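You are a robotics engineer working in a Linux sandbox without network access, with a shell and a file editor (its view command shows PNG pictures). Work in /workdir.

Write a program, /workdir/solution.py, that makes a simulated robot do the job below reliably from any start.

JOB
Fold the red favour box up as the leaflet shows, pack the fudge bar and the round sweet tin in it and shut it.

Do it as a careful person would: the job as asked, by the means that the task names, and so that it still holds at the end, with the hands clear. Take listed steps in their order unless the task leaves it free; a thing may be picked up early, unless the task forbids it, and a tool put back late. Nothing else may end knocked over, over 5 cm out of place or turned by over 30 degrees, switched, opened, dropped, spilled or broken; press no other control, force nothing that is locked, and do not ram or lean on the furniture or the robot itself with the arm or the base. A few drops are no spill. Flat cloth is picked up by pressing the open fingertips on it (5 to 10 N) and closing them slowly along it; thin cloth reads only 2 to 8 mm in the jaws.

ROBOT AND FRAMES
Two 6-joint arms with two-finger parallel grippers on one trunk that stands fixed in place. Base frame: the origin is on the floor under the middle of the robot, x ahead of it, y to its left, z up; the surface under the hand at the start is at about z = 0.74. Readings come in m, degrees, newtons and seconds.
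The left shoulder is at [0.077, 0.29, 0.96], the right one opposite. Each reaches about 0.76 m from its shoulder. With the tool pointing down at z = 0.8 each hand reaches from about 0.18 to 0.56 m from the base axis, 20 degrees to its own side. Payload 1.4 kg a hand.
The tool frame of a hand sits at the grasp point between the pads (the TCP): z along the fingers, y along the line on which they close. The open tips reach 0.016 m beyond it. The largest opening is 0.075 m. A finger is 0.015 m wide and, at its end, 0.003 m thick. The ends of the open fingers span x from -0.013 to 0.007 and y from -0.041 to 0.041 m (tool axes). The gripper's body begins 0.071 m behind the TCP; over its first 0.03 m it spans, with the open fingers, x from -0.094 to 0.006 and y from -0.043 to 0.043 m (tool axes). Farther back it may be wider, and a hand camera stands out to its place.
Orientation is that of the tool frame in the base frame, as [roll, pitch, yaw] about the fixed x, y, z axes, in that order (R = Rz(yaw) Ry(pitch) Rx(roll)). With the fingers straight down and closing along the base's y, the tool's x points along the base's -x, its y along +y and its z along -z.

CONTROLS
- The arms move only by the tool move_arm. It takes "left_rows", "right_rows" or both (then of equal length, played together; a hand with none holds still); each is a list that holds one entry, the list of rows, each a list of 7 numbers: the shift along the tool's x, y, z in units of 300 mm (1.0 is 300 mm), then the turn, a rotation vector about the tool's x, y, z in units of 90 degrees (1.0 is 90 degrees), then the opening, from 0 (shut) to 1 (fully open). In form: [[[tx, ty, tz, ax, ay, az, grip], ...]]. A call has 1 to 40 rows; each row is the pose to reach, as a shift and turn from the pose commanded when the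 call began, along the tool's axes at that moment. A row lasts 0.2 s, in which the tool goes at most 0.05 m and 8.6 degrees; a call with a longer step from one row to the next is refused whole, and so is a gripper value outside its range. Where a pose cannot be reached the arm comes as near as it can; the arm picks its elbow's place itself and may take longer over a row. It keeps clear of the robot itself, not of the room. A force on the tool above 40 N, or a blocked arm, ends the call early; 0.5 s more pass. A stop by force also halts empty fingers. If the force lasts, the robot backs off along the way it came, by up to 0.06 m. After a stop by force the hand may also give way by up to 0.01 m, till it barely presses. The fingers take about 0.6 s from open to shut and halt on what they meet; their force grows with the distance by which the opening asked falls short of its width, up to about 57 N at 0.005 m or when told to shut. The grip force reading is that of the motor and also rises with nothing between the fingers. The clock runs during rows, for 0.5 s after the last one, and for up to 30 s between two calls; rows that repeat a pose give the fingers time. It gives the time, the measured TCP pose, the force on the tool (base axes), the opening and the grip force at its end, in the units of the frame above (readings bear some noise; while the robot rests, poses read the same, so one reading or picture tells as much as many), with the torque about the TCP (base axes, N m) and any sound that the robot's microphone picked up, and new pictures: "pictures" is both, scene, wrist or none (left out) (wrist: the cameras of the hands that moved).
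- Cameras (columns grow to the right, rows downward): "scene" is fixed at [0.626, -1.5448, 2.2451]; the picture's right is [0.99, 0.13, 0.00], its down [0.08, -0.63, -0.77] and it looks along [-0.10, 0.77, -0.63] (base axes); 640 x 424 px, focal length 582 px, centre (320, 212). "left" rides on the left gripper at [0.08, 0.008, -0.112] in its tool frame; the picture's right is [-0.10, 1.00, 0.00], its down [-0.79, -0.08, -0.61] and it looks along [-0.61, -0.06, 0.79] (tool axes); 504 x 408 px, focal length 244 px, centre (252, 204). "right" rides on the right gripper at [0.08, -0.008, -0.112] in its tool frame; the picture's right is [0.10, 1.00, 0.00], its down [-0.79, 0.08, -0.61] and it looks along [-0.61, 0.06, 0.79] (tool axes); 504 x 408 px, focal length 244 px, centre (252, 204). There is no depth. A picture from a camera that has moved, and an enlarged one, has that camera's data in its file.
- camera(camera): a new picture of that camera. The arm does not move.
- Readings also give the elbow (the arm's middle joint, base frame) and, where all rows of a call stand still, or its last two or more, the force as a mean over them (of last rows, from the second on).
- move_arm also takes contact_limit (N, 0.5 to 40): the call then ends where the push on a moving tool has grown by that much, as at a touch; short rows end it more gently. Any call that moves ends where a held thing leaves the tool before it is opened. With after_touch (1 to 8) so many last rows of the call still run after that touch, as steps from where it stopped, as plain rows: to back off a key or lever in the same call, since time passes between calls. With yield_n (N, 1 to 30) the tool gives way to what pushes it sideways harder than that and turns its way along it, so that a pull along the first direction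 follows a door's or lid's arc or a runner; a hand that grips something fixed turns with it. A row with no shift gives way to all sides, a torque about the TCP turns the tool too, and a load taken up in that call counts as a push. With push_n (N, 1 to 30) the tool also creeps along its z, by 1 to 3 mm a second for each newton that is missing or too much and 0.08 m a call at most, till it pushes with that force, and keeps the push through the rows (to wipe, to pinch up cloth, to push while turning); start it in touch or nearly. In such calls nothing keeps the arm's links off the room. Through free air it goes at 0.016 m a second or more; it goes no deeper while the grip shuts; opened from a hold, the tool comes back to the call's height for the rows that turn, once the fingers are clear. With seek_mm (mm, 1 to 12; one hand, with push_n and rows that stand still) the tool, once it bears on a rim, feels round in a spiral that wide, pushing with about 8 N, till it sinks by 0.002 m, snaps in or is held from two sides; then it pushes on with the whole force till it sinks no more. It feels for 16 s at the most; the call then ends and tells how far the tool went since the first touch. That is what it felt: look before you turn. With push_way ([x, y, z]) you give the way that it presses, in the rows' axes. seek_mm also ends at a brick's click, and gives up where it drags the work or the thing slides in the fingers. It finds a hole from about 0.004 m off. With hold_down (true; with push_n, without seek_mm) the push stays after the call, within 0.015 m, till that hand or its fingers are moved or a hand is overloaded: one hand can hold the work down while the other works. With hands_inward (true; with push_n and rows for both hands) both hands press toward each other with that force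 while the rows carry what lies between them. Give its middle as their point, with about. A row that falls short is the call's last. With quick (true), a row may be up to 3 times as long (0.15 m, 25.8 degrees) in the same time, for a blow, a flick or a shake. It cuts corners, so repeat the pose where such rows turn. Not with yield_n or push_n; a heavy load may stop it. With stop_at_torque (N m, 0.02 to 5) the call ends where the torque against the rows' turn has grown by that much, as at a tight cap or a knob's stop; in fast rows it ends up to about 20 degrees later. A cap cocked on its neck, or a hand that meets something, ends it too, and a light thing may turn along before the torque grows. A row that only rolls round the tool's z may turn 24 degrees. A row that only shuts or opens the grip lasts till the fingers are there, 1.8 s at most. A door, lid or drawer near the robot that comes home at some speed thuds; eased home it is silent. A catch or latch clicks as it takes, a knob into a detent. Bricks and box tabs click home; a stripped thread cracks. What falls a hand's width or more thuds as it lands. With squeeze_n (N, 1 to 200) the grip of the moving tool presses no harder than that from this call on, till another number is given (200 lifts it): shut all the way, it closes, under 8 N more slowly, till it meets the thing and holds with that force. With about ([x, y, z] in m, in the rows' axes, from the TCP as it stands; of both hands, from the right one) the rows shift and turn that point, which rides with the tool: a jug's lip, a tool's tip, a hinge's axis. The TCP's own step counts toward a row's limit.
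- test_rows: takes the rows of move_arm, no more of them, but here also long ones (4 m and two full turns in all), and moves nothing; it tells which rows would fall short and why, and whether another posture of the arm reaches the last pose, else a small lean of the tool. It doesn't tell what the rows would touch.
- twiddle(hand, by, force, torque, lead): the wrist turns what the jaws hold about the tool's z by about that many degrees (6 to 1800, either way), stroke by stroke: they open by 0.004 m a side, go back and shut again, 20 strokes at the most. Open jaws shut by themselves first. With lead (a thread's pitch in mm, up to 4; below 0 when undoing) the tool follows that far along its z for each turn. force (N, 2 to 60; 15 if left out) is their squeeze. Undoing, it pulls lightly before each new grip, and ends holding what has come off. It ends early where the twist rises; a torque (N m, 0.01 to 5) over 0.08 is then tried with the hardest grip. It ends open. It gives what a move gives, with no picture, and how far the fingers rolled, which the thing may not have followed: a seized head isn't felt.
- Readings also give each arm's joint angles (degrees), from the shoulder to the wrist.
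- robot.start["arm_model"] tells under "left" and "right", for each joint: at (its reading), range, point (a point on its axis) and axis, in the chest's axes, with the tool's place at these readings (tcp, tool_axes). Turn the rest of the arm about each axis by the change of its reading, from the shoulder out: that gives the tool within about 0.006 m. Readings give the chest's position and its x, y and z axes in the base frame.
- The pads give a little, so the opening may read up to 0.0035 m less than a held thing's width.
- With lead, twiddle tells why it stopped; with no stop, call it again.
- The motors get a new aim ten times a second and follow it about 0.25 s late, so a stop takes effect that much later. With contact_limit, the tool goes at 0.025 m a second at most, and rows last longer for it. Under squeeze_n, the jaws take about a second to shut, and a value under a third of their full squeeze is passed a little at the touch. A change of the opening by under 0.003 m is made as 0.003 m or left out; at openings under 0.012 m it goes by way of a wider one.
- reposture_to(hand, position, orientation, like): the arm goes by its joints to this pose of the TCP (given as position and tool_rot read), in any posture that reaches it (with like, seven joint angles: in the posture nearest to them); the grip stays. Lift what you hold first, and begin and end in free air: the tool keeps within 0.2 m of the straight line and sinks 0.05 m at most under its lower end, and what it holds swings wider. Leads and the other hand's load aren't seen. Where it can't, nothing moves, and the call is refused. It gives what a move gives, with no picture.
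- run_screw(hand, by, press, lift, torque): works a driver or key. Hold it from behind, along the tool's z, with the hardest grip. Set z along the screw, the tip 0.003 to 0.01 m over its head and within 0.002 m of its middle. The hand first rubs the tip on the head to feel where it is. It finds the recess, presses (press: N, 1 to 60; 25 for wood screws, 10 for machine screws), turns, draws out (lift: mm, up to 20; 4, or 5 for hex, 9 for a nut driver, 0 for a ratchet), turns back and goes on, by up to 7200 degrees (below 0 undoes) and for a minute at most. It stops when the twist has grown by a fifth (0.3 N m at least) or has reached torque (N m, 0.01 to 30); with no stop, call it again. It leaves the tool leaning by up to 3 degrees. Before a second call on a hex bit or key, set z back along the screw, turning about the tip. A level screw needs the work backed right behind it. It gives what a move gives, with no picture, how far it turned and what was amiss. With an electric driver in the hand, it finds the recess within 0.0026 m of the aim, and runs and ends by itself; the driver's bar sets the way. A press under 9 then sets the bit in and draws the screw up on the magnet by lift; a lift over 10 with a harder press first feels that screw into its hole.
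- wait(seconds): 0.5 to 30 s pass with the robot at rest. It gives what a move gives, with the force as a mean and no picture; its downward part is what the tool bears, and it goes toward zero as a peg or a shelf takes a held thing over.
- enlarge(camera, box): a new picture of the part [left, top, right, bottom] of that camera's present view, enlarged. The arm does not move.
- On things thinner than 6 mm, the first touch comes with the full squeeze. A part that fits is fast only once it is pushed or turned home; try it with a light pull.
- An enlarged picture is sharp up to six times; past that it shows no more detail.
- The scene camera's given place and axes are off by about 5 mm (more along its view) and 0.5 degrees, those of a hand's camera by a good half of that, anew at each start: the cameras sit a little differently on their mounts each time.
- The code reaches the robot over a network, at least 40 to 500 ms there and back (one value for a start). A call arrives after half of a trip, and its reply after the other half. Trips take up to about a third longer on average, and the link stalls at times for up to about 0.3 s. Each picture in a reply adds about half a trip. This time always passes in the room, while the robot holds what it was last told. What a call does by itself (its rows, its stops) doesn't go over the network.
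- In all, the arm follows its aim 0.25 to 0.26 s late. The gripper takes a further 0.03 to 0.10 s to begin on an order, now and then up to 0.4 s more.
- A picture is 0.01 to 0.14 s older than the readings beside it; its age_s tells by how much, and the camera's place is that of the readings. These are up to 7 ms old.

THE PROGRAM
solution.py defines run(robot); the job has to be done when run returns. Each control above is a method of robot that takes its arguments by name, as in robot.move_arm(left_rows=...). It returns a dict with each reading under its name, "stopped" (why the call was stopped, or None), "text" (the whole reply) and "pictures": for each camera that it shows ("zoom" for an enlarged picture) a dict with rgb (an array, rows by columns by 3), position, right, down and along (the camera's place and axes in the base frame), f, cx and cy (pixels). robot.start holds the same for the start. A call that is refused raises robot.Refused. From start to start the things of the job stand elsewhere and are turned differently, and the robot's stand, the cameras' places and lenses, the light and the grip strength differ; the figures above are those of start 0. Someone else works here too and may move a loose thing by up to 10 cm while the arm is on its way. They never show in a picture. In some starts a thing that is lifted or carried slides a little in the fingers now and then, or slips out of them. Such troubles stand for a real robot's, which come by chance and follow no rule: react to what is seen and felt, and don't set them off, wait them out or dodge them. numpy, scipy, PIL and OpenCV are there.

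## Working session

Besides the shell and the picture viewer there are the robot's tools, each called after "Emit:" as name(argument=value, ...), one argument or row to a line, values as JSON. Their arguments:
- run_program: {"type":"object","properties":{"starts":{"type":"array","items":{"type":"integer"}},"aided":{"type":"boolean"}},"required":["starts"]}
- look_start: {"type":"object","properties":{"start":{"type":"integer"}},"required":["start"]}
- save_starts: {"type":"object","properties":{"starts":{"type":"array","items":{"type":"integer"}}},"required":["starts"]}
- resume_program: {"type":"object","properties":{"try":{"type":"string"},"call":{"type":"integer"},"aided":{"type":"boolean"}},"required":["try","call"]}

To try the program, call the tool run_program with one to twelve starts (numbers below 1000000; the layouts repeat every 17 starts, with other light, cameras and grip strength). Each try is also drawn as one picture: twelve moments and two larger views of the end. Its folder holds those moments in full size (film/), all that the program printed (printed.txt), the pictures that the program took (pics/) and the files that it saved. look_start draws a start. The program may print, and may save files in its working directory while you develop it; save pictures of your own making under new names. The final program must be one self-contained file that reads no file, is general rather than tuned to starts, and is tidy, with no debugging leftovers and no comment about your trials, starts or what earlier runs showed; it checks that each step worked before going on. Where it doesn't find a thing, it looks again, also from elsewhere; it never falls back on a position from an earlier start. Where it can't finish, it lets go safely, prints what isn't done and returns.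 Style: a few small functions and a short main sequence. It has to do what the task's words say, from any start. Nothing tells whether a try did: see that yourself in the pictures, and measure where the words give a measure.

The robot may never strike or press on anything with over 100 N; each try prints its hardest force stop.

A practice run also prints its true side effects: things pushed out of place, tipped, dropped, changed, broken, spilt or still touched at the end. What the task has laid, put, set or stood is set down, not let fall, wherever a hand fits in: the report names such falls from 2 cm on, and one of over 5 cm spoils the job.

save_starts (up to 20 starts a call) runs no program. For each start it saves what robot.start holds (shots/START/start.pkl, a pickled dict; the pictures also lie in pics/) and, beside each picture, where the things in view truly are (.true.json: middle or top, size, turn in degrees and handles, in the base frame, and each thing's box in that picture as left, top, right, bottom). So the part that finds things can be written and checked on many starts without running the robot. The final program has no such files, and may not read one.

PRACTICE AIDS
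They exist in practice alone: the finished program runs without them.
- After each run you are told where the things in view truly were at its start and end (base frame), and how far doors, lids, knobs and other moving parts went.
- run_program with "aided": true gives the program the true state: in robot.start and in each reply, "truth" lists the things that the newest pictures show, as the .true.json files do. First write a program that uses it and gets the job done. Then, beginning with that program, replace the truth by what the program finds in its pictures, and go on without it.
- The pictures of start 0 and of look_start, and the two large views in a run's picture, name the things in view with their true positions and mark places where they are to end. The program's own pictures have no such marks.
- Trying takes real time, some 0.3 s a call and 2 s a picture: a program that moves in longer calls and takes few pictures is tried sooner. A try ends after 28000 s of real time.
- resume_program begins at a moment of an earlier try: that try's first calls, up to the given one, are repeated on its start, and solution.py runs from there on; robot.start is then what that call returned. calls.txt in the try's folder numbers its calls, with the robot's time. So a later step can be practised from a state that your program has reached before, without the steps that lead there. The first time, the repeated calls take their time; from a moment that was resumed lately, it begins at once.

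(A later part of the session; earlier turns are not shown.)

```bash
cd /workdir/dev; ./last.sh 4 0.7
```

```text
/workdir/runs/018_start16
calib left 60 0.05 [ 3.1 -4.5  2.9  1.1 -1.6 -1. ]
5 touch 0.0019 w 0.0749 gf 0.1 in [-62.2   4.8] out [-137.    3.] l m-c -2 0 0 F -2 -1 0 [415 213 2 -58 0] 
6 hold w 0.0749 gf 0.0 in [-62.6   3.2] out [-137.5    1.5] l m-c -3 0 5 F 2 -3 13 [415 213 1 -58 0] 
7 sq w 0.0703 gf 8.0 in [-63.4   3.3] out [-133.7    1.1] l m-c -3 2 5 F 2 0 12 [415 213 1 -58 0] 
9 10 w 0.0667 gf 8.5 in [-65.2   4.1] out [-130.9   15.5] l m-c -6 -3 6 F -2 -3 11 [418 214 1 -58 0] fw:12
10 45 w 0.0574 gf 0.0 in [-65.3   5.7] out [-106.9   45.3] l m-c -8 -12 18 F -2 -2 10 [418 215 2 -57 0] fw:1
11 open w 0.0746 gf 0.1 in [-66.6   7.1] out [-118.4   60.9] l m-c -5 -8 12 F 1 2 8 [418 215 2 -57 0] fw:1
  NOTE 12 left hand out of reach, approached as far as the arm can: row 1 (row 1: joint 4 at its end (1 is at the shoulder); short by 0.01 m and 1.0 degrees)
12 off w 0.0749 gf 0.0 in [-53.8  18. ] out [-107.5   70.1] l m-c 3 31 -58 F 0 1 -1 [418 215 2 -57 0] fw:1
calib left 28 0.05 [ 4.1  8.   2.9 -0.9 -0.7  0.4]
16 touch 0.0317 w 0.0749 gf 0.1 in [-65.7  11.2] out [-113.1   67.1] l m-c -26 -61 0 F -1 -2 2 [328 191 2 -56 0] fw:2 lfe:1
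17 hold w 0.0749 gf 0.0 in [-67.1  11.1] out [-114.7   66.9] l m-c -31 -63 4 F -2 0 6 [328 191 2 -56 0] fw:2 lfe:1
18 sq w 0.0561 gf 0.1 in [-67.3  12. ] out [-103.3   53.6] l m-c -30 -63 -2 F 2 2 1 [326 185 2 -56 0] fw:3 lfe:1
  NOTE 20 stops so far: 1, the hardest at 43 N
  NOTE 20 stopped in row 3 (left hand): the force on the tool passed its limit at 43 N (the readings are from after the stop); the commanded pose is now the measured one
STOP stopped in row 3 (left hand): the force on the tool passed its limit a
20 10 w 0.0558 gf 0.1 in [-65.9  16.8] out [-91.   65.9] l m-c 0 0 0 F 2 2 3 [322 185 7 -54 3] fw:4 lfe:1 rbe:3 rfe:2 row:3
  NOTE 21 stops so far: 1, the hardest at 43 N
21 45 w 0.0568 gf 0.1 in [31.5 11.4] out [-11.9  47.9] l m-c 2 4 -2 F -2 0 3 [349 193 2 -57 0] fw:3 lbe:1 rbe:1 rfe:1 rlw:1
  NOTE 22 left hand out of reach, approached as far as the arm can: row 1 (row 1: joint 4 at its end (1 is at the shoulder); short by 0.008 m and 2.0 degrees)
  NOTE 22 stops so far: 1, the hardest at 43 N
22 open w 0.0746 gf 0.0 in [31.4 11.6] out [-23.4  62.2] l m-c 2 5 -9 F 3 3 3 [344 194 1 -57 0] fw:3 lbe:1 rbe:1 rfe:1 rlw:1
  NOTE 23 left hand out of reach, approached as far as the arm can: row 1 (row 1: joint 4 at its end (1 is at the shoulder); short by 0.008 m and 2.0 degrees)
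  NOTE 23 stops so far: 1, the hardest at 43 N
23 off w 0.0746 gf 0.0 in [32.2 11.8] out [-22.4  62.7] l m-c 3 29 -65 F 4 3 3 [341 194 1 -57 0] fw:3 lbe:1 rbe:1 rfe:1 rlw:1
  NOTE 24 stops so far: 1, the hardest at 43 N
calib left 38 0.17 [-1.8 -5.6 -8.   0.1 -1.3 -0.5]
  NOTE 26 stops so far: 1, the hardest at 43 N
  NOTE 27 stops so far: 1, the hardest at 43 N
27 touch 0.0231 w 0.0746 gf 0.0 in [-78.4   3.5] out [-134.7   52.5] l m-c -4 -8 0 F -1 -1 0 [328 192 2 -57 0] lfe:1 rbe:1 rfe:1
  NOTE 28 stops so far: 1, the hardest at 43 N
28 hold w 0.0746 gf 0.1 in [-80.    2.9] out [-136.5   51.6] l m-c -10 -11 6 F 0 3 6 [327 191 2 -57 0] lfe:1 rbe:1 rfe:1
  NOTE 29 stops so far: 1, the hardest at 43 N
29 sq w 0.0564 gf 0.0 in [-85.1   3.8] out [-128.1   40.3] l m-c -6 -10 0 F -3 0 1 [327 190 2 -57 0] fw:1 rbe:1 rfe:1
  NOTE 31 stops so far: 1, the hardest at 43 N
31 10 w 0.0558 gf 0.0 in [-84.6   2.1] out [-117.4   47.2] l m-c -5 -19 0 F 0 2 9 [327 190 2 -57 0] rbe:1 rfe:1
  NOTE 32 left hand out of reach, approached as far as the arm can: row 3 (row 3: joint 4 at its end (1 is at the shoulder); short by 0.008 m and 7.0 degrees)
  NOTE 32 stops so far: 1, the hardest at 43 N
32 45 w 0.0551 gf 0.0 in [-84.7   1.6] out [-107.    51.9] l m-c -8 -41 0 F -4 0 16 [327 190 2 -57 0] rbe:1 rfe:1
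  NOTE 33 left hand out of reach, approached as far as the arm can: row 1 (row 1: joint 4 at its end (1 is at the shoulder); short by 0.019 m and 5.0 degrees)
  NOTE 33 stops so far: 2, the hardest at 63 N
  NOTE 33 stopped in row 2 (left hand): the force on the tool passed its limit at 63 N (the readings are from after the stop); the commanded pose is now the measured one
STOP stopped in row 2 (left hand): the force on the tool passed its limit a
33 open w 0.0726 gf 0.0 in [-83.2   3.9] out [-112.4   70.2] l m-c 0 0 0 F 1 2 -2 [323 190 2 -56 0] fw:3 rbe:1 rfe:1
  NOTE 34 stops so far: 2, the hardest at 63 N
34 off w 0.0749 gf 0.1 in [-85.2  93.1] out [-160.1   94.9] l m-c 1 0 -6 F 2 1 0 [371 212 2 -59 0] fw:3
```

```bash
cd /workdir/dev; python3 - <<'E'
from util import *
s=start(16)
for j in s['arm_model']['left']['joints'] if 'joints' in s['arm_model']['left'] else s['arm_model']['left']: print(j)
E
sed -i 's|out.append(frames(h,q+s.ff\[h\]+np.degrees(jac(h,q)\[:3\].T@F/KP))\[1\])|out.append(frames(h,np.clip(q+s.ff[h]+np.degrees(jac(h,q)[:3].T@F/KP),[-170,-80,20,-86,-86,-116],[170,110,172,86,86,116]))[1])|' lib1.py
python3 - <<'E'
s=open('/workdir/dev/e8.py').read()
s=s.replace("[(-1.6,8,8),(-2.4,12,8),(-3,16,10)]","[(-1.6,16,16),(-2,24,20)]").replace("tool([0,-np.sin(np.radians(a)),-np.cos(np.radians(a))],[-1,0,0])","rot('x',-a)@tool([0.25,0,-1],[-1,0,0])")
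s=s.replace("""        c.path(L,[B@at([X,-0.0615,0.003+dz],Rr(u),pt) for u in (17,24,31,38,45)],F=[0,0,-F-6]);sh(45)
""","""        for u in (15,20,27,35,45): c.path(L,[B@at([X,-0.0615,0.003+dz],Rr(u),pt)],F=[0,0,-F-6]);sh(u)
""").replace("for u in (0,4,10)],F=[0,0,-F-6]);sh(10)","for u in (0,4,8)],F=[0,0,-F-6]);sh(8)").replace("gf {b.r['left_grip_force']}","gf {b.r['left_grip_force']} tq {(b.r['left_torque']@B[:3,:3])[0]:.2f}")
open('/workdir/dev/e8.py','w').write(s)
s=open('/workdir/dev/lib0.py').read()
s=s.replace("'its own','taken'","'its own','taken','stops so far'")
open('/workdir/dev/lib0.py','w').write(s)
E
cat lib0.py lib1.py e8.py > ../solution.py; python3 dry.py 16
```

```text
at
range
point
axis
slides
tcp
tool_axes
calls 41
```

Emit:
run_program(
  starts=[16],
  aided=true,
)

```text
start 16: the program ran to its end; ended at 52 s after 26 calls; force stops 1, the hardest at 40 N; side effects: none; picture: runs/019_start16/film.png
truly, at the start (base frame, m): red favour box middle [0.415, 0.213, 0.741], turned -58.0 degrees; fudge bar middle [0.499, -0.256, 0.758], turned -5.0 degrees; red favour box inside top [0.419, 0.215, 0.743], turned -58.0 degrees; round sweet tin middle [0.515, -0.152, 0.759], turned -9.0 degrees; shredded paper tuft middle [0.378, -0.616, 0.983], turned -60.0 degrees; shredded paper tuft middle [0.299, -0.661, 0.983], turned -60.0 degrees; red favour box front wall middle [0.331, 0.161, 0.741], turned to 0.0 degrees (shut 90.0, open 0.0); left small pail handle middle [0.397, -0.658, 0.929], turned to -0.0 degrees (shut 0.0, open 266.0); small tin pail middle [0.362, -0.678, 0.925], turned -60.0 degrees; shredded paper tuft middle [0.424, -0.695, 0.983], turned -60.0 degrees; red favour box left front ear middle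 [0.261, 0.277, 0.741], turned to -0.0 degrees (shut 90.0, open 0.0); shredded paper tuft middle [0.345, -0.741, 0.983], turned -60.0 degrees; red favour box right front ear middle [0.403, 0.047, 0.741], turned to -0.0 degrees (shut 90.0, open 0.0); red favour box left outer wall middle [0.341, 0.333, 0.741], turned to 0.0 degrees (shut 90.0, open 0.0); red favour box right outer wall middle [0.489, 0.093, 0.741], turned to 0.0 degrees (shut 90.0, open 0.0); red favour box left wall top middle [0.323, 0.364, 0.741], turned to 0.0 degrees (shut 90.0, open 0.0)
truly, at the end (base frame, m): red favour box middle [0.43, 0.218, 0.742], turned -53.0 degrees; fudge bar middle [0.499, -0.256, 0.758], turned -5.0 degrees; red favour box inside top [0.434, 0.221, 0.743], turned -53.0 degrees; round sweet tin middle [0.515, -0.152, 0.759], turned -9.0 degrees; red favour box front wall middle [0.352, 0.16, 0.751], turned to 16.6 degrees (shut 90.0, open 0.0); red favour box right front ear middle [0.433, 0.053, 0.75], turned to 0.0 degrees (shut 90.0, open 0.0); red favour box left front ear middle [0.272, 0.269, 0.75], turned to 0.0 degrees (shut 90.0, open 0.0); shredded paper tuft middle [0.378, -0.616, 0.983], turned -60.0 degrees; red favour box right outer wall middle [0.514, 0.105, 0.742], turned to 0.0 degrees (shut 90.0, open 0.0); red favour box left outer wall middle [0.346, 0.332, 0.742], turned to 0.0 degrees (shut 90.0, open 0.0); shredded paper tuft middle [0.299, -0.661, 0.983], turned -60.0 degrees; red favour box right wall top middle [0.536, 0.077, 0.742], turned to 0.0 degrees (shut 90.0, open 0.0); left small pail handle middle [0.397, -0.658, 0.929], turned to -0.0 degrees (shut 0.0, open 266.0); small tin pail middle [0.362, -0.678, 0.925], turned -60.0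 degrees; red favour box back wall middle [0.51, 0.278, 0.742], turned to -0.0 degrees (shut 90.0, open 0.0); red favour box right inner wall middle [0.557, 0.048, 0.742], turned to 0.0 degrees (shut 90.0, open 0.0)
truly, parts that move: red favour box front wall turns from 90 (shut) to 0 (open) degrees: 0 at the start, 0 to 46.6 on the way, 16.6 at the end; left small pail handle turns from 0 (shut) to 266 (open) degrees: -0 at the start, -0 to -0 on the way, -0 at the end; red favour box left front ear turns from 90 (shut) to 0 (open) degrees: -0 at the start, -0 to -0 on the way, 0 at the end; red favour box right front ear turns from 90 (shut) to 0 (open) degrees: -0 at the start, -0 to -0 on the way, 0 at the end; red favour box left outer wall turns from 90 (shut) to 0 (open) degrees: 0 at the start, 0 to 0.1 on the way, 0 at the end; red favour box right outer wall turns from 90 (shut) to 0 (open) degrees: 0 at the start, 0 to 0.1 on the way, 0 at the end; red favour box left wall top turns from 90 (shut) to 0 (open) degrees: 0 at the start, 0 to 0 on the way, -0 at the end; red favour box right wall top turns from 90 (shut) to 0 (open) degrees: 0 at the start, 0 to 0 on the way, 0 at the end
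```

```bash
cd /workdir/dev; ./last.sh 4 0.7
```

```text
/workdir/runs/019_start16
calib left 74 0.07 [ 2.8 -0.9  3.1  1.3 -1.9 -0.3]
5 touch 0.0037 w 0.0749 gf 0.1 tq 0.13 in [-62.7   6.6] out [-137.5    4.7] l m-c -2 -1 0 F 3 0 2 [415 213 2 -58 0] 
6 hold w 0.0746 gf 0.1 tq 0.73 in [-63.1   4. ] out [-137.7    2. ] l m-c 4 3 6 F 0 -3 23 [415 213 1 -58 0] 
7 sq w 0.0667 gf 10.1 tq 0.25 in [-65.2   4.5] out [-131.8    2.4] l m-c 4 4 6 F 0 -1 20 [415 212 2 -58 0] 
9 8 w 0.066 gf 14.2 tq 0.85 in [-63.2   4.7] out [-128.5   14.4] l m-c 2 -5 7 F -1 -5 20 [415 212 1 -58 0] fw:11
10 15 w 0.0657 gf 12.7 tq 0.84 in [-62.3   4.7] out [-125.8   21.4] l m-c 1 -10 8 F -1 -5 21 [415 212 1 -58 0] fw:18
11 20 w 0.0653 gf 10.8 tq 0.78 in [-62.1   4.7] out [-123.6   26.6] l m-c 0 -14 10 F 0 -4 19 [415 212 1 -58 0] fw:23
12 27 w 0.065 gf 8.8 tq 0.72 in [-62.3   5.2] out [-120.5   34. ] l m-c -2 -18 14 F -1 -4 19 [415 213 1 -58 0] fw:30
13 35 w 0.0611 gf 13.2 tq 0.52 in [-64.6   5.6] out [-114.9   40.3] l m-c -3 -23 19 F 0 -5 16 [415 213 1 -58 0] fw:37
14 45 w 0.0611 gf 12.5 tq 0.35 in [-64.    5.5] out [-107.5   48.4] l m-c -4 -26 27 F -1 -4 15 [415 213 1 -58 0] fw:47
15 open w 0.0742 gf 0.1 tq 0.11 in [-66.2   7.8] out [-116.7   62.1] l m-c -4 -11 12 F 2 2 6 [416 213 2 -58 0] fw:18
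16 off w 0.0749 gf 0.1 tq -0.03 in [-67.   98.2] out [-141.9  100. ] l m-c -2 -6 -1 F 3 2 -1 [420 214 2 -58 0] fw:18
  NOTE 18 stopped in row 5 (left hand): the force on the tool passed its limit at 40 N (the readings are from after the stop); the commanded pose is now the measured one
STOP stopped in row 5 (left hand): the force on the tool passed its limit a
18 60 tip [  12.6 -148.9   11.9] l m-c 0 0 0 F -1 -2 5 [420 214 2 -58 0] fw:18
19 back tip [  21.1 -131.9    7.7] l m-c 4 4 5 F 2 1 2 [408 204 9 -57 7] bw:-1 fw:7
20 90 tip [ 23.1 -77.2  59.5] l m-c -3 0 3 F -2 0 1 [424 218 2 -54 0] fw:14
21 back tip [  15.2 -158.6    5.1] l m-c 3 -1 3 F 0 0 1 [424 218 2 -54 0] fw:14
22 120 tip [ 22.5 -50.5  51.8] l m-c -6 -1 3 F -3 -1 1 [425 218 2 -54 0] fw:15
23 back tip [  13.  -158.9    5.2] l m-c 2 0 3 F 0 -1 2 [425 218 2 -54 0] fw:15
24 150 tip [ 21.2 -35.2  31.7] l m-c -5 -1 3 F -2 -1 1 [430 218 2 -53 0] fw:17
25 back tip [   6.8 -162.1    5. ] l m-c 1 0 3 F -2 0 3 [430 218 2 -53 0] fw:17
26 wait tip [   6.9 -162.6    5. ] l m-c 1 0 3 F -2 0 2 [430 218 2 -53 0] fw:17
```

View /workdir/pics/lay.png

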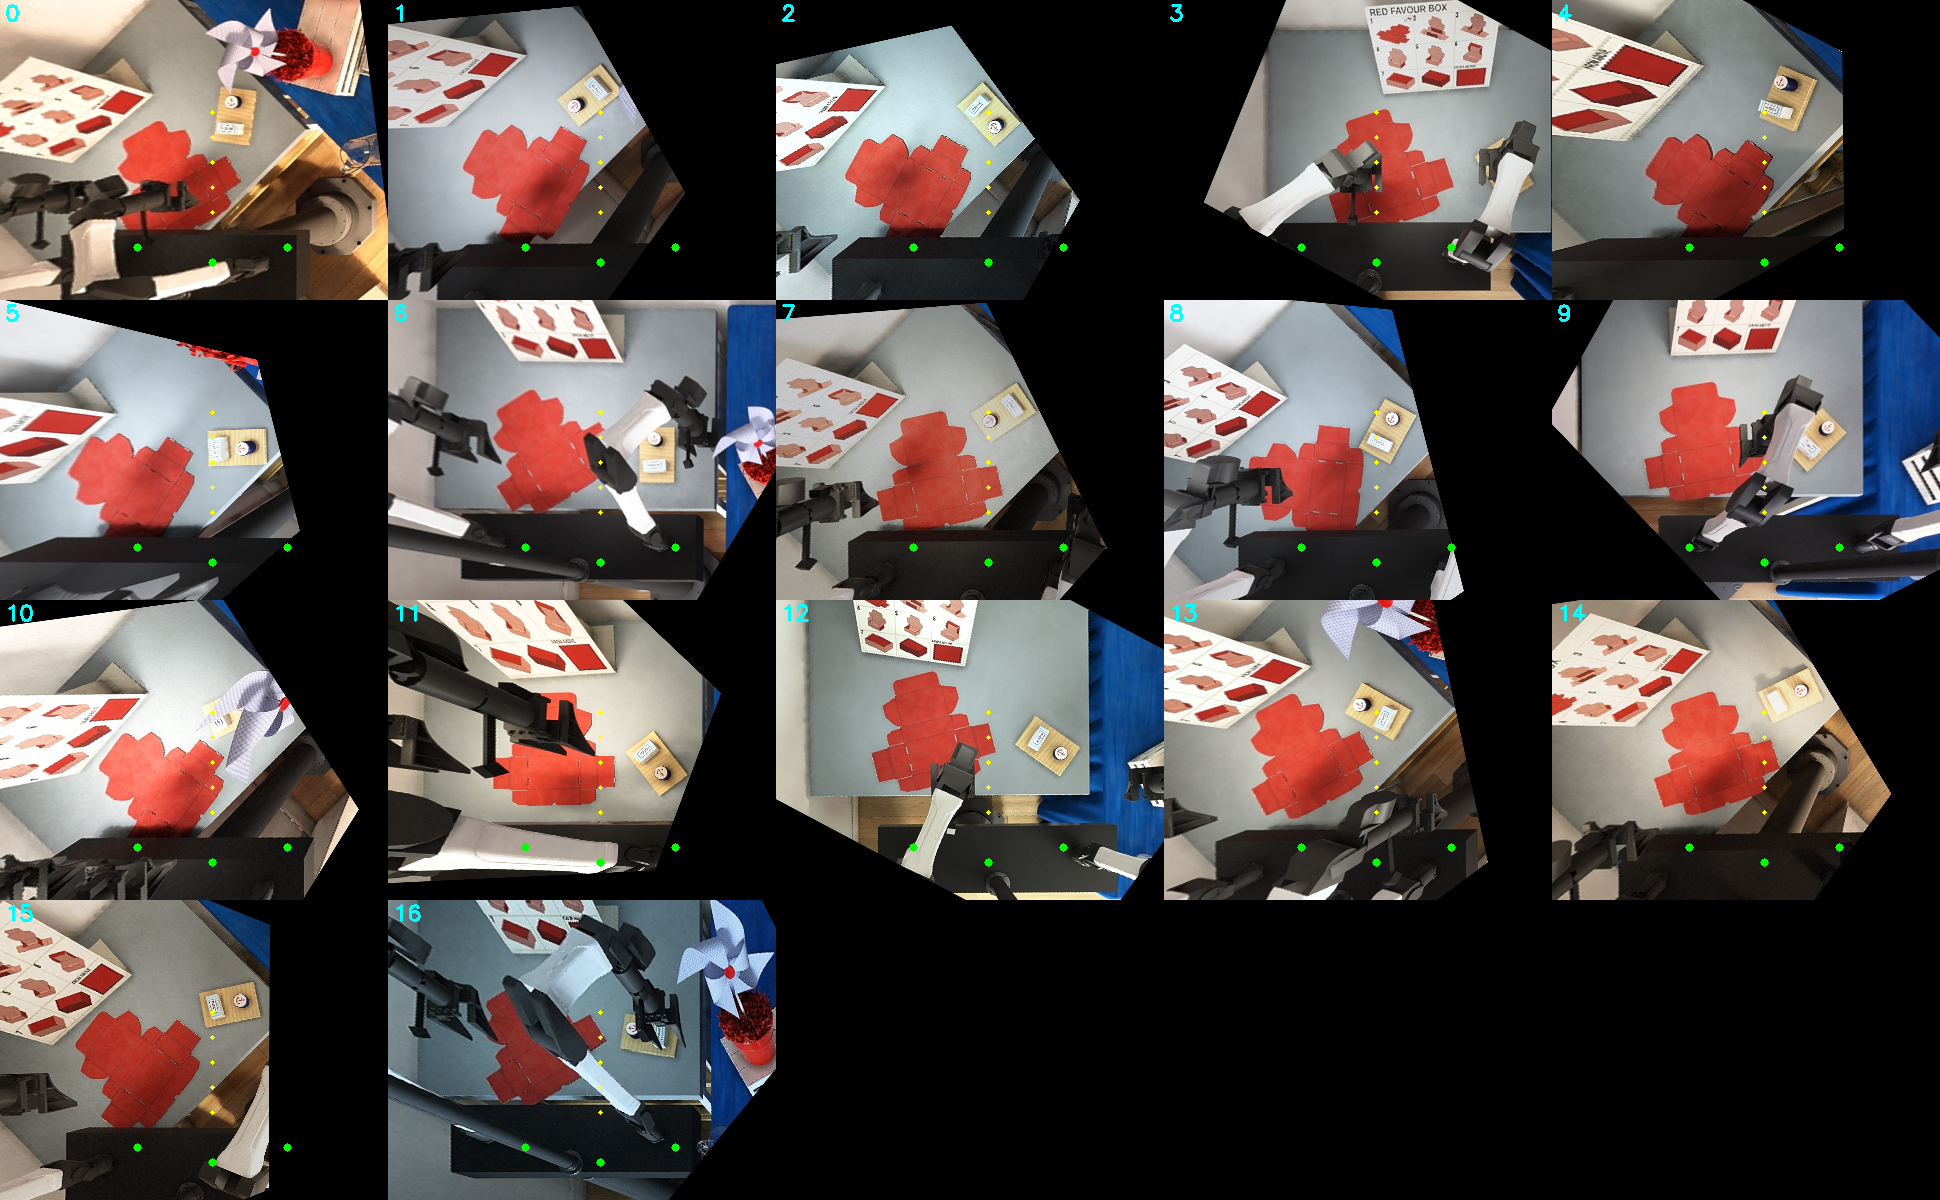

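```bash
cd /workdir/dev; cat lay.py; cat cal2.py; python3 - <<'E'
from util import *
s=start(16)
print(s['arm_model']['left']['range'])
E
```

```text
from util import *
ims=[]
for s in range(17):
    p=start(s)['pictures']['scene']
    xs=np.arange(1.05,-0.15,-0.004); ys=np.arange(0.85,-0.7,-0.004)
    X,Y=np.meshgrid(xs,ys,indexing='ij')
    uv=proj(p,np.stack([X,Y,0*X+0.74],-1)).astype(np.float32)
    im=cv2.remap(p['rgb'],uv[...,0],uv[...,1],cv2.INTER_LINEAR)
    px=lambda x,y:(int((0.85-y)/0.004),int((1.05-x)/0.004))
    for q in [(0,0),(0.06,0.3),(0.06,-0.3)]: cv2.circle(im,px(*q),4,(0,255,0),-1)
    for x in [0.2,0.3,0.4,0.5,0.6]: cv2.circle(im,px(x,0),2,(255,255,0),-1)
    cv2.putText(im,str(s),(5,20),0,0.7,(0,255,255),2)
    ims.append(im)
montage(ims,5,'/workdir/pics/lay.png')
acc={}
for s in range(17):
    t=truth(s); b=t['red favour box']; c=np.array(b['centre'][:2])
    l=[k for k in t if k.endswith('outer wall') or k.endswith('lid') or k.endswith('inner wall') or k.endswith('flap')]
    an=[]
    for k in l:
        d=np.array(t[k]['centre'][:2])-c
        a=np.arctan2(d[1],d[0])-(0 if 'right' in k else np.pi if 'left' in k else np.pi/2)
        an.append(np.exp(1j*a)*(d@d))
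    a=np.angle(sum(an)); R=np.array([[np.cos(a),-np.sin(a)],[np.sin(a),np.cos(a)]])
    for k,x in t.items():
        if 'moves' in x: acc.setdefault(k,[]).append(np.r_[(np.array(x['centre'][:2])-c)@R,(np.array(x['pivot'][:2])-c)@R,(np.array(x.get('handles',[c])[0][:2])-c)@R]*1000)
for k,v in sorted(acc.items()): print(k,len(v),np.mean(v,0).round(1))
from cal import *
def frames(h,q):
    T=pose([0.06,0.3 if h=='left' else -0.3,0.96],rot('z',q[0]));F=[(T,2)]
    T=T@pose([.02,0,0],rot('y',q[1]));F.append((T,1))
    T=T@pose([0,0,.264],rot('y',q[2]));F.append((T,1))
    T=T@pose([-.06,0,.245],rot('y',q[3]));F.append((T,1))
    T=T@pose([0,0,.074],rot('x',q[4]));F.append((T,0))
    T=T@pose([0,0,0],rot('z',q[5]));F.append((T,2))
    return F,T@pose([.044,0,.1663])
def jac(h,q):
    F,T=frames(h,q)
    return np.array([np.r_[np.cross(A[:3,k],T[:3,3]-A[:3,3]),A[:3,k]] for A,k in F]).T
def grav(h,q):
    F,T=frames(h,q)
    ms=[(0,0,[0,0,0]),(1,1.47,[0,0,.132]),(2,.98,[-.054,0,.122]),(3,.47,[.05,0,.06]),(4,.40,[0,0,0]),(5,.7,[0,0,.07])]
    return np.array([sum(np.cross((F[j][0]@[*c,1])[:3]-A[:3,3],[0,0,-9.81*m])@A[:3,k] for j,m,c in ms if j>=i) for i,(A,k) in enumerate(F)])
def sk(v): return np.array([[0,-v[2],v[1]],[v[2],0,-v[0]],[-v[1],v[0],0]])
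if __name__=='__main__':
  np.set_printoptions(precision=2)
  res=pickle.load(open('/workdir/dev/calres.pkl','rb'))
  for use in ['j','t','jt','jtg','jtgb']:
    for s,out in res.items():
        A=[];y=[];Wt=[]
        for o in out:
            d=np.r_[o['true'][:3,3]-o['meas'][:3,3],Rot.from_matrix(o['true'][:3,:3]@o['meas'][:3,:3].T).as_rotvec()]
            if abs(d[:3]).max()>.03 or o['sd'][:3].max()>.0016: continue
            h=o['h'];q=joints(h,o['meas']);J=jac(h,q);R=o['meas'][:3,:3];Z=np.zeros((3,3));g=grav(h,q);p=o['meas'][:3,3]
            Bs=np.block([[np.eye(3),-sk(p-[0.06,0.3 if h=='left' else -0.3,0.92])],[Z,np.eye(3)]])
            a=np.hstack([J*('j' in use),np.block([[R,Z],[Z,R]])*('t' in use),(J*g)[:,1:5]*('g' in use),Bs*('b' in use)])
            bx=np.block([[np.eye(3),-sk(p-[.33,.2,.74])],[Z,np.eye(3)]])[:,[0,1,5]]
            A.append(np.hstack([a*(h=='left'),a*(h=='right'),bx]));y.append(d)
        A=np.array(A);y=np.array(y);w=np.array([1e3]*3+[300]*3)
        pr=np.r_[[.05]*6,[.005]*3,[.05]*3,[.02]*4,[.005]*3,[.02]*3];pr=np.r_[pr,pr,.0004,.0004,.005]
        x=np.linalg.lstsq(np.vstack([(A*w[:,None]).reshape(-1,A.shape[2]),np.diag(1/pr)]),np.r_[(y*w).ravel(),0*pr],rcond=None)[0]
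        e=y-A@x;print(use,s,len(y),e[:,:3].std(0)*1e3,np.degrees(e[:,3:].std(0)))
        if use=='jtg':
            for v in(x[:22],x[22:44]):print('    j',np.degrees(v[:6]),'t',v[6:9]*1e3,np.degrees(v[9:12]),'g',np.degrees(v[12:16]))
  for s in (7,14,11):
    for h in('left','right'):
        D=np.array([joints(h,o['cmd'])[:6]-joints(h,o['meas'])[:6] for o in res[s] if o['h']==h]);print(s,h,D.max(0),D.min(0))
  for f in sorted(glob.glob('/workdir/runs/009*/dat.txt')):
    for l in list(open(f))[3:14]:
        n,h,c,m,F,M=json.loads(l);print(n,h[0],np.array(c),np.array(c)-m,-jac(h,m).T@np.r_[F,M])
[[-148.0, 173.0], [-88.0, 118.0], [0.0, 0.0], [2.0, 175.0], [-88.0, 88.0], [2.0, 178.0], [-118.0, 118.0]]
```

```bash
cd /workdir/dev; cat > fr.py <<'E'
import os;os.chdir('/tmp')
exec(open('/workdir/dev/lib0.py').read());exec(open('/workdir/dev/lib1.py').read());del print
import pickle,glob
np.set_printoptions(precision=2)
res=pickle.load(open('/workdir/dev/calres.pkl','rb'))
for s in (7,14,11):
    for h in('left','right'):
        O=[o for o in res[s] if o['h']==h];Q=np.array([joints(h,o['meas'])[:6] for o in O]);D=np.array([joints(h,o['cmd'])[:6] for o in O])-Q
        sg=np.sign(np.diff(Q,axis=0));D=D[1:]
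        if s==7 and h=='left':
            for a,b,q in zip(D,sg,np.diff(Q,axis=0)):print(a,q.round())
        out=[]
        for j in range(6):
            A=np.c_[sg[:,j],np.ones(len(D))];x=np.linalg.lstsq(A,D[:,j],rcond=None)[0];out.append([*x,(D[:,j]-A@x).std()])
        print(s,h,*np.array(out).T)
E
python3 fr.py; cat e5.py; python3 - <<'E'
import pickle
d=pickle.load(open('/workdir/shots/3/start.pkl','rb'))
print(d.keys()); print({k:v for k,v in d['pictures']['left'].items() if k!='rgb'})
E
cat /workdir/runs/019_start16/calls.txt | head -20; sed -n 1,40p colfit.py
```

```text
[ 0.04 -0.51  0.36 -0.66 -0.33 -0.46] [ -7.  -1.   9. -15. -18. -32.]
[ 0.03 -0.17 -0.04  0.3  -0.25 -0.24] [  6. -25.  15.   4.  -5. -30.]
[ 0.08 -0.34  0.24  0.19  0.7   0.42] [ 3. -2.  2.  1. 19. 94.]
[ 0.05  0.04 -0.    0.26 -0.52 -0.46] [-48.  10.  -4.   3. -40. -17.]
[ 0.05  0.14  0.12  0.49  0.58 -0.22] [  77.    3.    6.    8.   43. -109.]
[-0.09 -0.41  0.37 -0.71 -0.76  0.43] [-100.  -13.   14.  -17.  -63.   71.]
[-0.04  0.13 -0.06  0.4   0.57 -0.42] [ 84.  27. -33.   9.  53. -90.]
[ 0.06 -0.14 -0.14  0.52  0.58 -0.11] [ -9.  -1.  -2.  13.   5. -47.]
[-0.04 -0.23  0.08 -0.48  0.63  0.16] [  3. -40.  42. -36.  17. 177.]
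[-0.16  0.18  0.15 -0.84 -0.62 -0.82] [ -20.   13.   23.  -66.  -22. -150.]
[ 0.    0.   -0.17  0.58 -0.47  0.29] [-44.  -2. -31.  63. -38. 148.]
[ 0.11  0.09 -0.14 -0.17  0.69 -0.06] [  80.    4.   23.  -18.   66. -162.]
[ 0.14  0.02  0.21 -0.31  0.72 -0.14] [-0.  0. -0.  0. -0.  0.]
7 left [0.01 0.18 0.09 0.44 0.47 0.29] [ 0.02 -0.08  0.06 -0.13  0.15 -0.06] [0.08 0.12 0.16 0.25 0.33 0.22]
7 right [-0.01  0.24  0.01  0.42  0.48  0.5 ] [-0.   -0.02 -0.15  0.08 -0.04  0.01] [0.04 0.18 0.18 0.17 0.31 0.13]
14 left [0.   0.25 0.14 0.47 0.5  0.5 ] [-0.01 -0.   -0.06  0.1  -0.02 -0.  ] [0.05 0.14 0.22 0.2  0.13 0.09]
14 right [-0.01  0.18  0.08  0.43  0.49  0.33] [-0.01  0.1  -0.13  0.03  0.03  0.14] [0.05 0.21 0.23 0.27 0.08 0.24]
11 left [0.02 0.16 0.08 0.32 0.53 0.54] [ 0.   -0.03  0.05 -0.05 -0.03 -0.02] [0.07 0.12 0.18 0.18 0.29 0.12]
11 right [0.   0.27 0.09 0.5  0.45 0.46] [-0.01 -0.02  0.01 -0.08  0.01  0.  ] [0.04 0.12 0.27 0.26 0.14 0.1 ]
def run(robot):
    b=Bot(robot);B=b.box();rng=np.random.default_rng(1)
    park={'left':pose([0.27,0.42,1.0],rot('y',180)),'right':pose([0.27,-0.38,1.0],rot('y',180))}
    for h in park: b.repose(h,park[h])
    b.zoom((B@[0,0.08,0,1])[:3],0.27,'s0')
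    for i,(x,y) in enumerate([(-.14,-.03),(.14,-.03),(-.08,.19),(.08,.19)]): b.zoom((B@[x,y,0,1])[:3],0.125,f's{i+1}')
    out=[]
    for h in park:
        n=0
        while n<13:
            p=(B@[rng.uniform(-.2,.05)*(1 if h=='left' else -1),rng.uniform(-.1,.2),rng.uniform(.09,.24),1])[:3]
            z=np.r_[rng.uniform(-.9,.9,2),-1];a=rng.uniform(0,6.3)
            T=pose(p,tool(z,[np.cos(a),np.sin(a),0]));q=joints(h,T)
            c=(T@[.08,0,-.112,1])[:3];d=T[:3,:3]@[-.3,0,.95]
            hit=inv(B)@[*(c+d*(0.74-c[2])/d[2]),1]
            if abs(q[3])>82 or abs(q[5])>110 or q[6]<8 or p[0]<.26 or c[0]<.2 or c[2]<.9 or np.hypot(hit[0],hit[1]-.07)>.12: continue
            try: b.repose(h,T)
            except robot.Refused: print('refused',h,q.round());continue
            b.take(robot.wait(seconds=0.5));r=b.r
            b.take(robot.camera(camera=h));n+=1
            out.append(dict(h=h,cmd=T,meas=b.meas(h),F=r[h+'_ft_force'],M=r[h+'_torque'],q=r[h+'_joint angles'],pic=b.last['pictures'][h]))
        b.go(h,b.cmd[h],grip=0,pictures='wrist');r=b.r
        out.append(dict(h=h,cmd=T,meas=b.meas(h),F=r[h+'_ft_force'],M=r[h+'_torque'],q=r[h+'_joint angles'],pic=b.last['pictures'][h]))
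        b.repose(h,park[h])
    import pickle;pickle.dump((B,out),open('cal.pkl','wb'))
dict_keys(['stopped', 'text', 'clock', 'left_position', 'left_tool_rot', 'left_ft_force', 'left_torque', 'left_gripper_width', 'left_grip_force', 'left_joint angles', 'left_elbow', 'right_position', 'right_tool_rot', 'right_ft_force', 'right_torque', 'right_gripper_width', 'right_grip_force', 'right_joint angles', 'right_elbow', 'chest position', 'chest axes', 'pictures', 'arm_model'])
{'position': array([1.9340e-01, 4.0000e-04, 1.0639e+00]), 'right': array([1.063e-01, 9.943e-01, 5.000e-04]), 'down': array([ 0.7804, -0.0838,  0.6196]), 'along': array([ 0.6161, -0.0655, -0.785 ]), 'f': 243.6, 'cx': 252.0, 'cy': 204.0, 'age_s': 0.03}
1 1.3 s reposture_to
2 2.1 s move_arm
3 2.2 s camera
4 3.6 s move_arm
5 5.0 s move_arm
6 6.2 s move_arm
7 13.2 s move_arm
8 13.3 s enlarge
9 15.2 s move_arm
10 16.0 s move_arm
11 16.8 s move_arm
12 17.7 s move_arm
13 18.5 s move_arm
14 19.5 s move_arm
15 20.7 s move_arm
16 22.8 s move_arm
17 24.5 s move_arm
18 26.4 s move_arm
19 29.4 s move_arm
20 32.2 s move_arm
from cal2 import *
import re
out=pickle.load(open('/workdir/runs/015_start13/probe.pkl','rb'))
arm=[];body=[];free=[]
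for A,Y,Z,g,t in out:
    m=re.fullmatch(r"right hand would fall short: row 2 \(row 2: the arm would meet the (other arm|robot's body); short by ([\d.]+) m and 0.0 degrees.*",t)
    if m:
        d=Y[:3,3]-Z[:3,3];T=pose(d/np.linalg.norm(d)*float(m[2]))@Z
        (arm if m[1]=='other arm' else body).append((A,T,g))
    elif 'short' not in t: free.append((A,Z,g))
print(len(arm),len(body),len(free),[t for *_,t in out if 'short' not in t][0])
def fr(h,T):
    F,T=frames(h,joints(h,T));return [F[2][0],F[3][0],F[4][0],T]
# frame, a, b, radius (mm)
C=[(0,[-60,0,40],[-60,0,245],38),(1,[-45,0,10],[-45,0,74],30),(1,[-85,0,74],[-40,0,74],30),(2,[0,0,-10],[0,0,80],34),
   (3,[-5,-30,-78],[-5,30,-78],18),(3,[-82,-25,-78],[-82,25,-78],20),(3,[80,0,-112],[-20,0,-112],14),(3,[82,0,-114],[82,0,-115],20),
   (3,[0,2,12],[-5,12,-50],8),(3,[-5,2,8],[-85,12,-52],8),(3,[-5,-2,8],[-85,-12,-52],8),(3,[0,-2,12],[-5,-12,-50],8)]
t=np.linspace(0,1,9)[:,None]
def pack(D): return [np.array([fr(h,d[i]) for d in D]) for i,h in enumerate(('left','right'))],np.array([d[2] for d in D])
def balls(x,F,g):
    x=x.reshape(-1,7);P=[]
    for k,((f,*_),v) in enumerate(zip(C,x)):
        p=(v[:3]*(1-t)+v[3:6]*t)[None]+(np.sign(C[k][1][1])*37.5*g[:,None,None]*np.array([0,1,0]) if k>=8 else 0*g[:,None,None])
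        P.append(np.einsum('nij,nkj->nki',F[:,f,:3,:3],p)+F[:,f,None,:3,3]*1000)
    return np.concatenate(P,1),np.repeat(x[:,6],9)
def dist(x,D):
    (FL,FR),g=D;a,r=balls(x,FL,g[:,0]);b,_=balls(x,FR,g[:,1])
    d=(np.sqrt(np.maximum(0,(a*a).sum(2)[:,:,None]+(b*b).sum(2)[:,None]-2*a@b.transpose(0,2,1)))-r[:,None]-r).reshape(len(a),-1);k=d.argmin(1)
    return d.min(1),k//len(r)//9,k%len(r)//9
def bd(x,y,D):
    b,r=balls(x,D[0][1],D[1][:,1]);d=np.hypot(np.maximum(b[...,0]-y[0],0),np.maximum(np.maximum(b[...,2]-y[1],y[2]-b[...,2]),0))-r;return d.min(1),d.argmin(1)//9
x0=np.array([[*a,*b,r] for f,a,b,r in C],float).ravel();y0=np.array([120,920,850.])
Da,Db,Df=pack(arm),pack(body),pack(free)
d,i,j=dist(x0,Da)
for k in range(len(C)):
    m=(i==k)|(j==k)
    if m.any():print(k,m.sum(),np.percentile(d[m],[10,50,90]).round())
f=lambda z:np.r_[dist(z[:-3],Da)[0],bd(z[:-3],z[-3:],Db)[0],np.minimum(dist(z[:-3],Df)[0],0),(z-np.r_[x0,y0])*.25]
r=least_squares(f,np.r_[x0,y0],loss='soft_l1',f_scale=4,max_nfev=30,diff_step=1e-3)
print(r.x[:-3].reshape(-1,7).round().astype(int),r.x[-3:]);print(np.percentile(dist(r.x[:-3],Da)[0],[0,5,25,75,95,100]).round(),np.percentile(bd(r.x[:-3],r.x[-3:],Db)[0],[0,5,25,75,95,100]).round(),np.bincount(bd(r.x[:-3],r.x[-3:],Db)[1]))
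```

```bash
cd /workdir/dev; cat > fing.py <<'E'
import os;os.chdir('/tmp')
exec(open('/workdir/dev/lib0.py').read());exec(open('/workdir/dev/lib1.py').read());del print
import pickle,glob,sys;sys.path.insert(0,'/workdir/dev')
from util import *
np.set_printoptions(precision=1)
def camT(p): return pose(p['position'],np.stack([p['right'],p['down'],p['along']],1))
for s in range(0,17,3):
    d=start(s)
    for h in('left','right'):
        p=d['pictures'][h];C=inv(pose(d[h+'_position'],rot('xyz',d[h+'_tool_rot'])))@camT(p);print(s,h,C[:3,3]*1000,Rot.from_matrix(C[:3,:3]).as_euler('xyz',degrees=True),p['f'],p['cx'],p['cy'],p['rgb'].shape,d[h+'_gripper_width'])
# back-project on the finger planes
ims=[]
for s in (7,14,11):
    B,out=pickle.load(open(f'/workdir/runs/011_start{s}/cal.pkl','rb'))
    for h in('left','right'):
        O=[o for o in out if o['h']==h][:-1];im=np.percentile([o['pic']['rgb'] for o in O],70,axis=0).astype(np.uint8);o=O[0]
        z,x=np.meshgrid(np.arange(30,-80,-.333),np.arange(-100,20,.333),indexing='ij')
        for sg in(1,-1):
            X=np.stack([x,0*x+sg*37.5,z],-1)/1000@o['meas'][:3,:3].T+o['meas'][:3,3];uv=proj(o['pic'],X).astype(np.float32)
            w=cv2.remap(im,uv[...,0]-.5,uv[...,1]-.5,cv2.INTER_CUBIC);w[42::60]=w[42::60]//2+[0,100,0];w[:,::60]=w[:,::60]//2+[0,100,0];ims.append(w)
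montage(ims[:8]+[cv2.resize(im[150:260,130:250],None,fx=3,fy=3,interpolation=cv2.INTER_CUBIC),cv2.resize(im[150:260,280:400],None,fx=3,fy=3,interpolation=cv2.INTER_CUBIC),cv2.resize(out[-1]['pic']['rgb'][78:,70:430],None,fx=1,fy=1),cv2.resize(im,None,fx=.7,fy=.7)],4,'/workdir/pics/z.png')
E
python3 fing.py
```

```text
0 left [  80.     7.1 -112.3] [-37.7   0.1  95.5] 243.6 252.0 204.0 (408, 504, 3) 0.075
0 right [  80.8   -9.  -111.8] [-37.7   0.1  84.3] 243.6 252.0 204.0 (408, 504, 3) 0.075
3 left [  79.8    7.4 -112. ] [-37.7  -0.   95.5] 243.6 252.0 204.0 (408, 504, 3) 0.0749
3 right [  80.2   -8.8 -111.9] [-37.7  -0.   84.4] 243.6 252.0 204.0 (408, 504, 3) 0.0749
6 left [  80.2    7.2 -111.6] [-37.8   0.   95.6] 243.6 252.0 204.0 (408, 504, 3) 0.0749
6 right [  80.7   -8.6 -111.7] [-37.8   0.   84.5] 243.6 252.0 204.0 (408, 504, 3) 0.0749
9 left [  80.8    8.1 -111.7] [-37.8   0.1  95.7] 243.6 252.0 204.0 (408, 504, 3) 0.0751
9 right [  80.8   -7.5 -111.9] [-37.8   0.1  84.5] 243.6 252.0 204.0 (408, 504, 3) 0.0751
12 left [  79.7    7.6 -111.8] [-37.7  -0.1  95.6] 243.6 252.0 204.0 (408, 504, 3) 0.0751
12 right [  80.2   -8.4 -111.8] [-37.7  -0.1  84.4] 243.6 252.0 204.0 (408, 504, 3) 0.0751
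15 left [  80.8    7.9 -111.9] [-37.8  -0.   95.6] 243.6 252.0 204.0 (408, 504, 3) 0.075
15 right [  80.8   -7.4 -111.7] [-37.8   0.   84.4] 243.6 252.0 204.0 (408, 504, 3) 0.075
```

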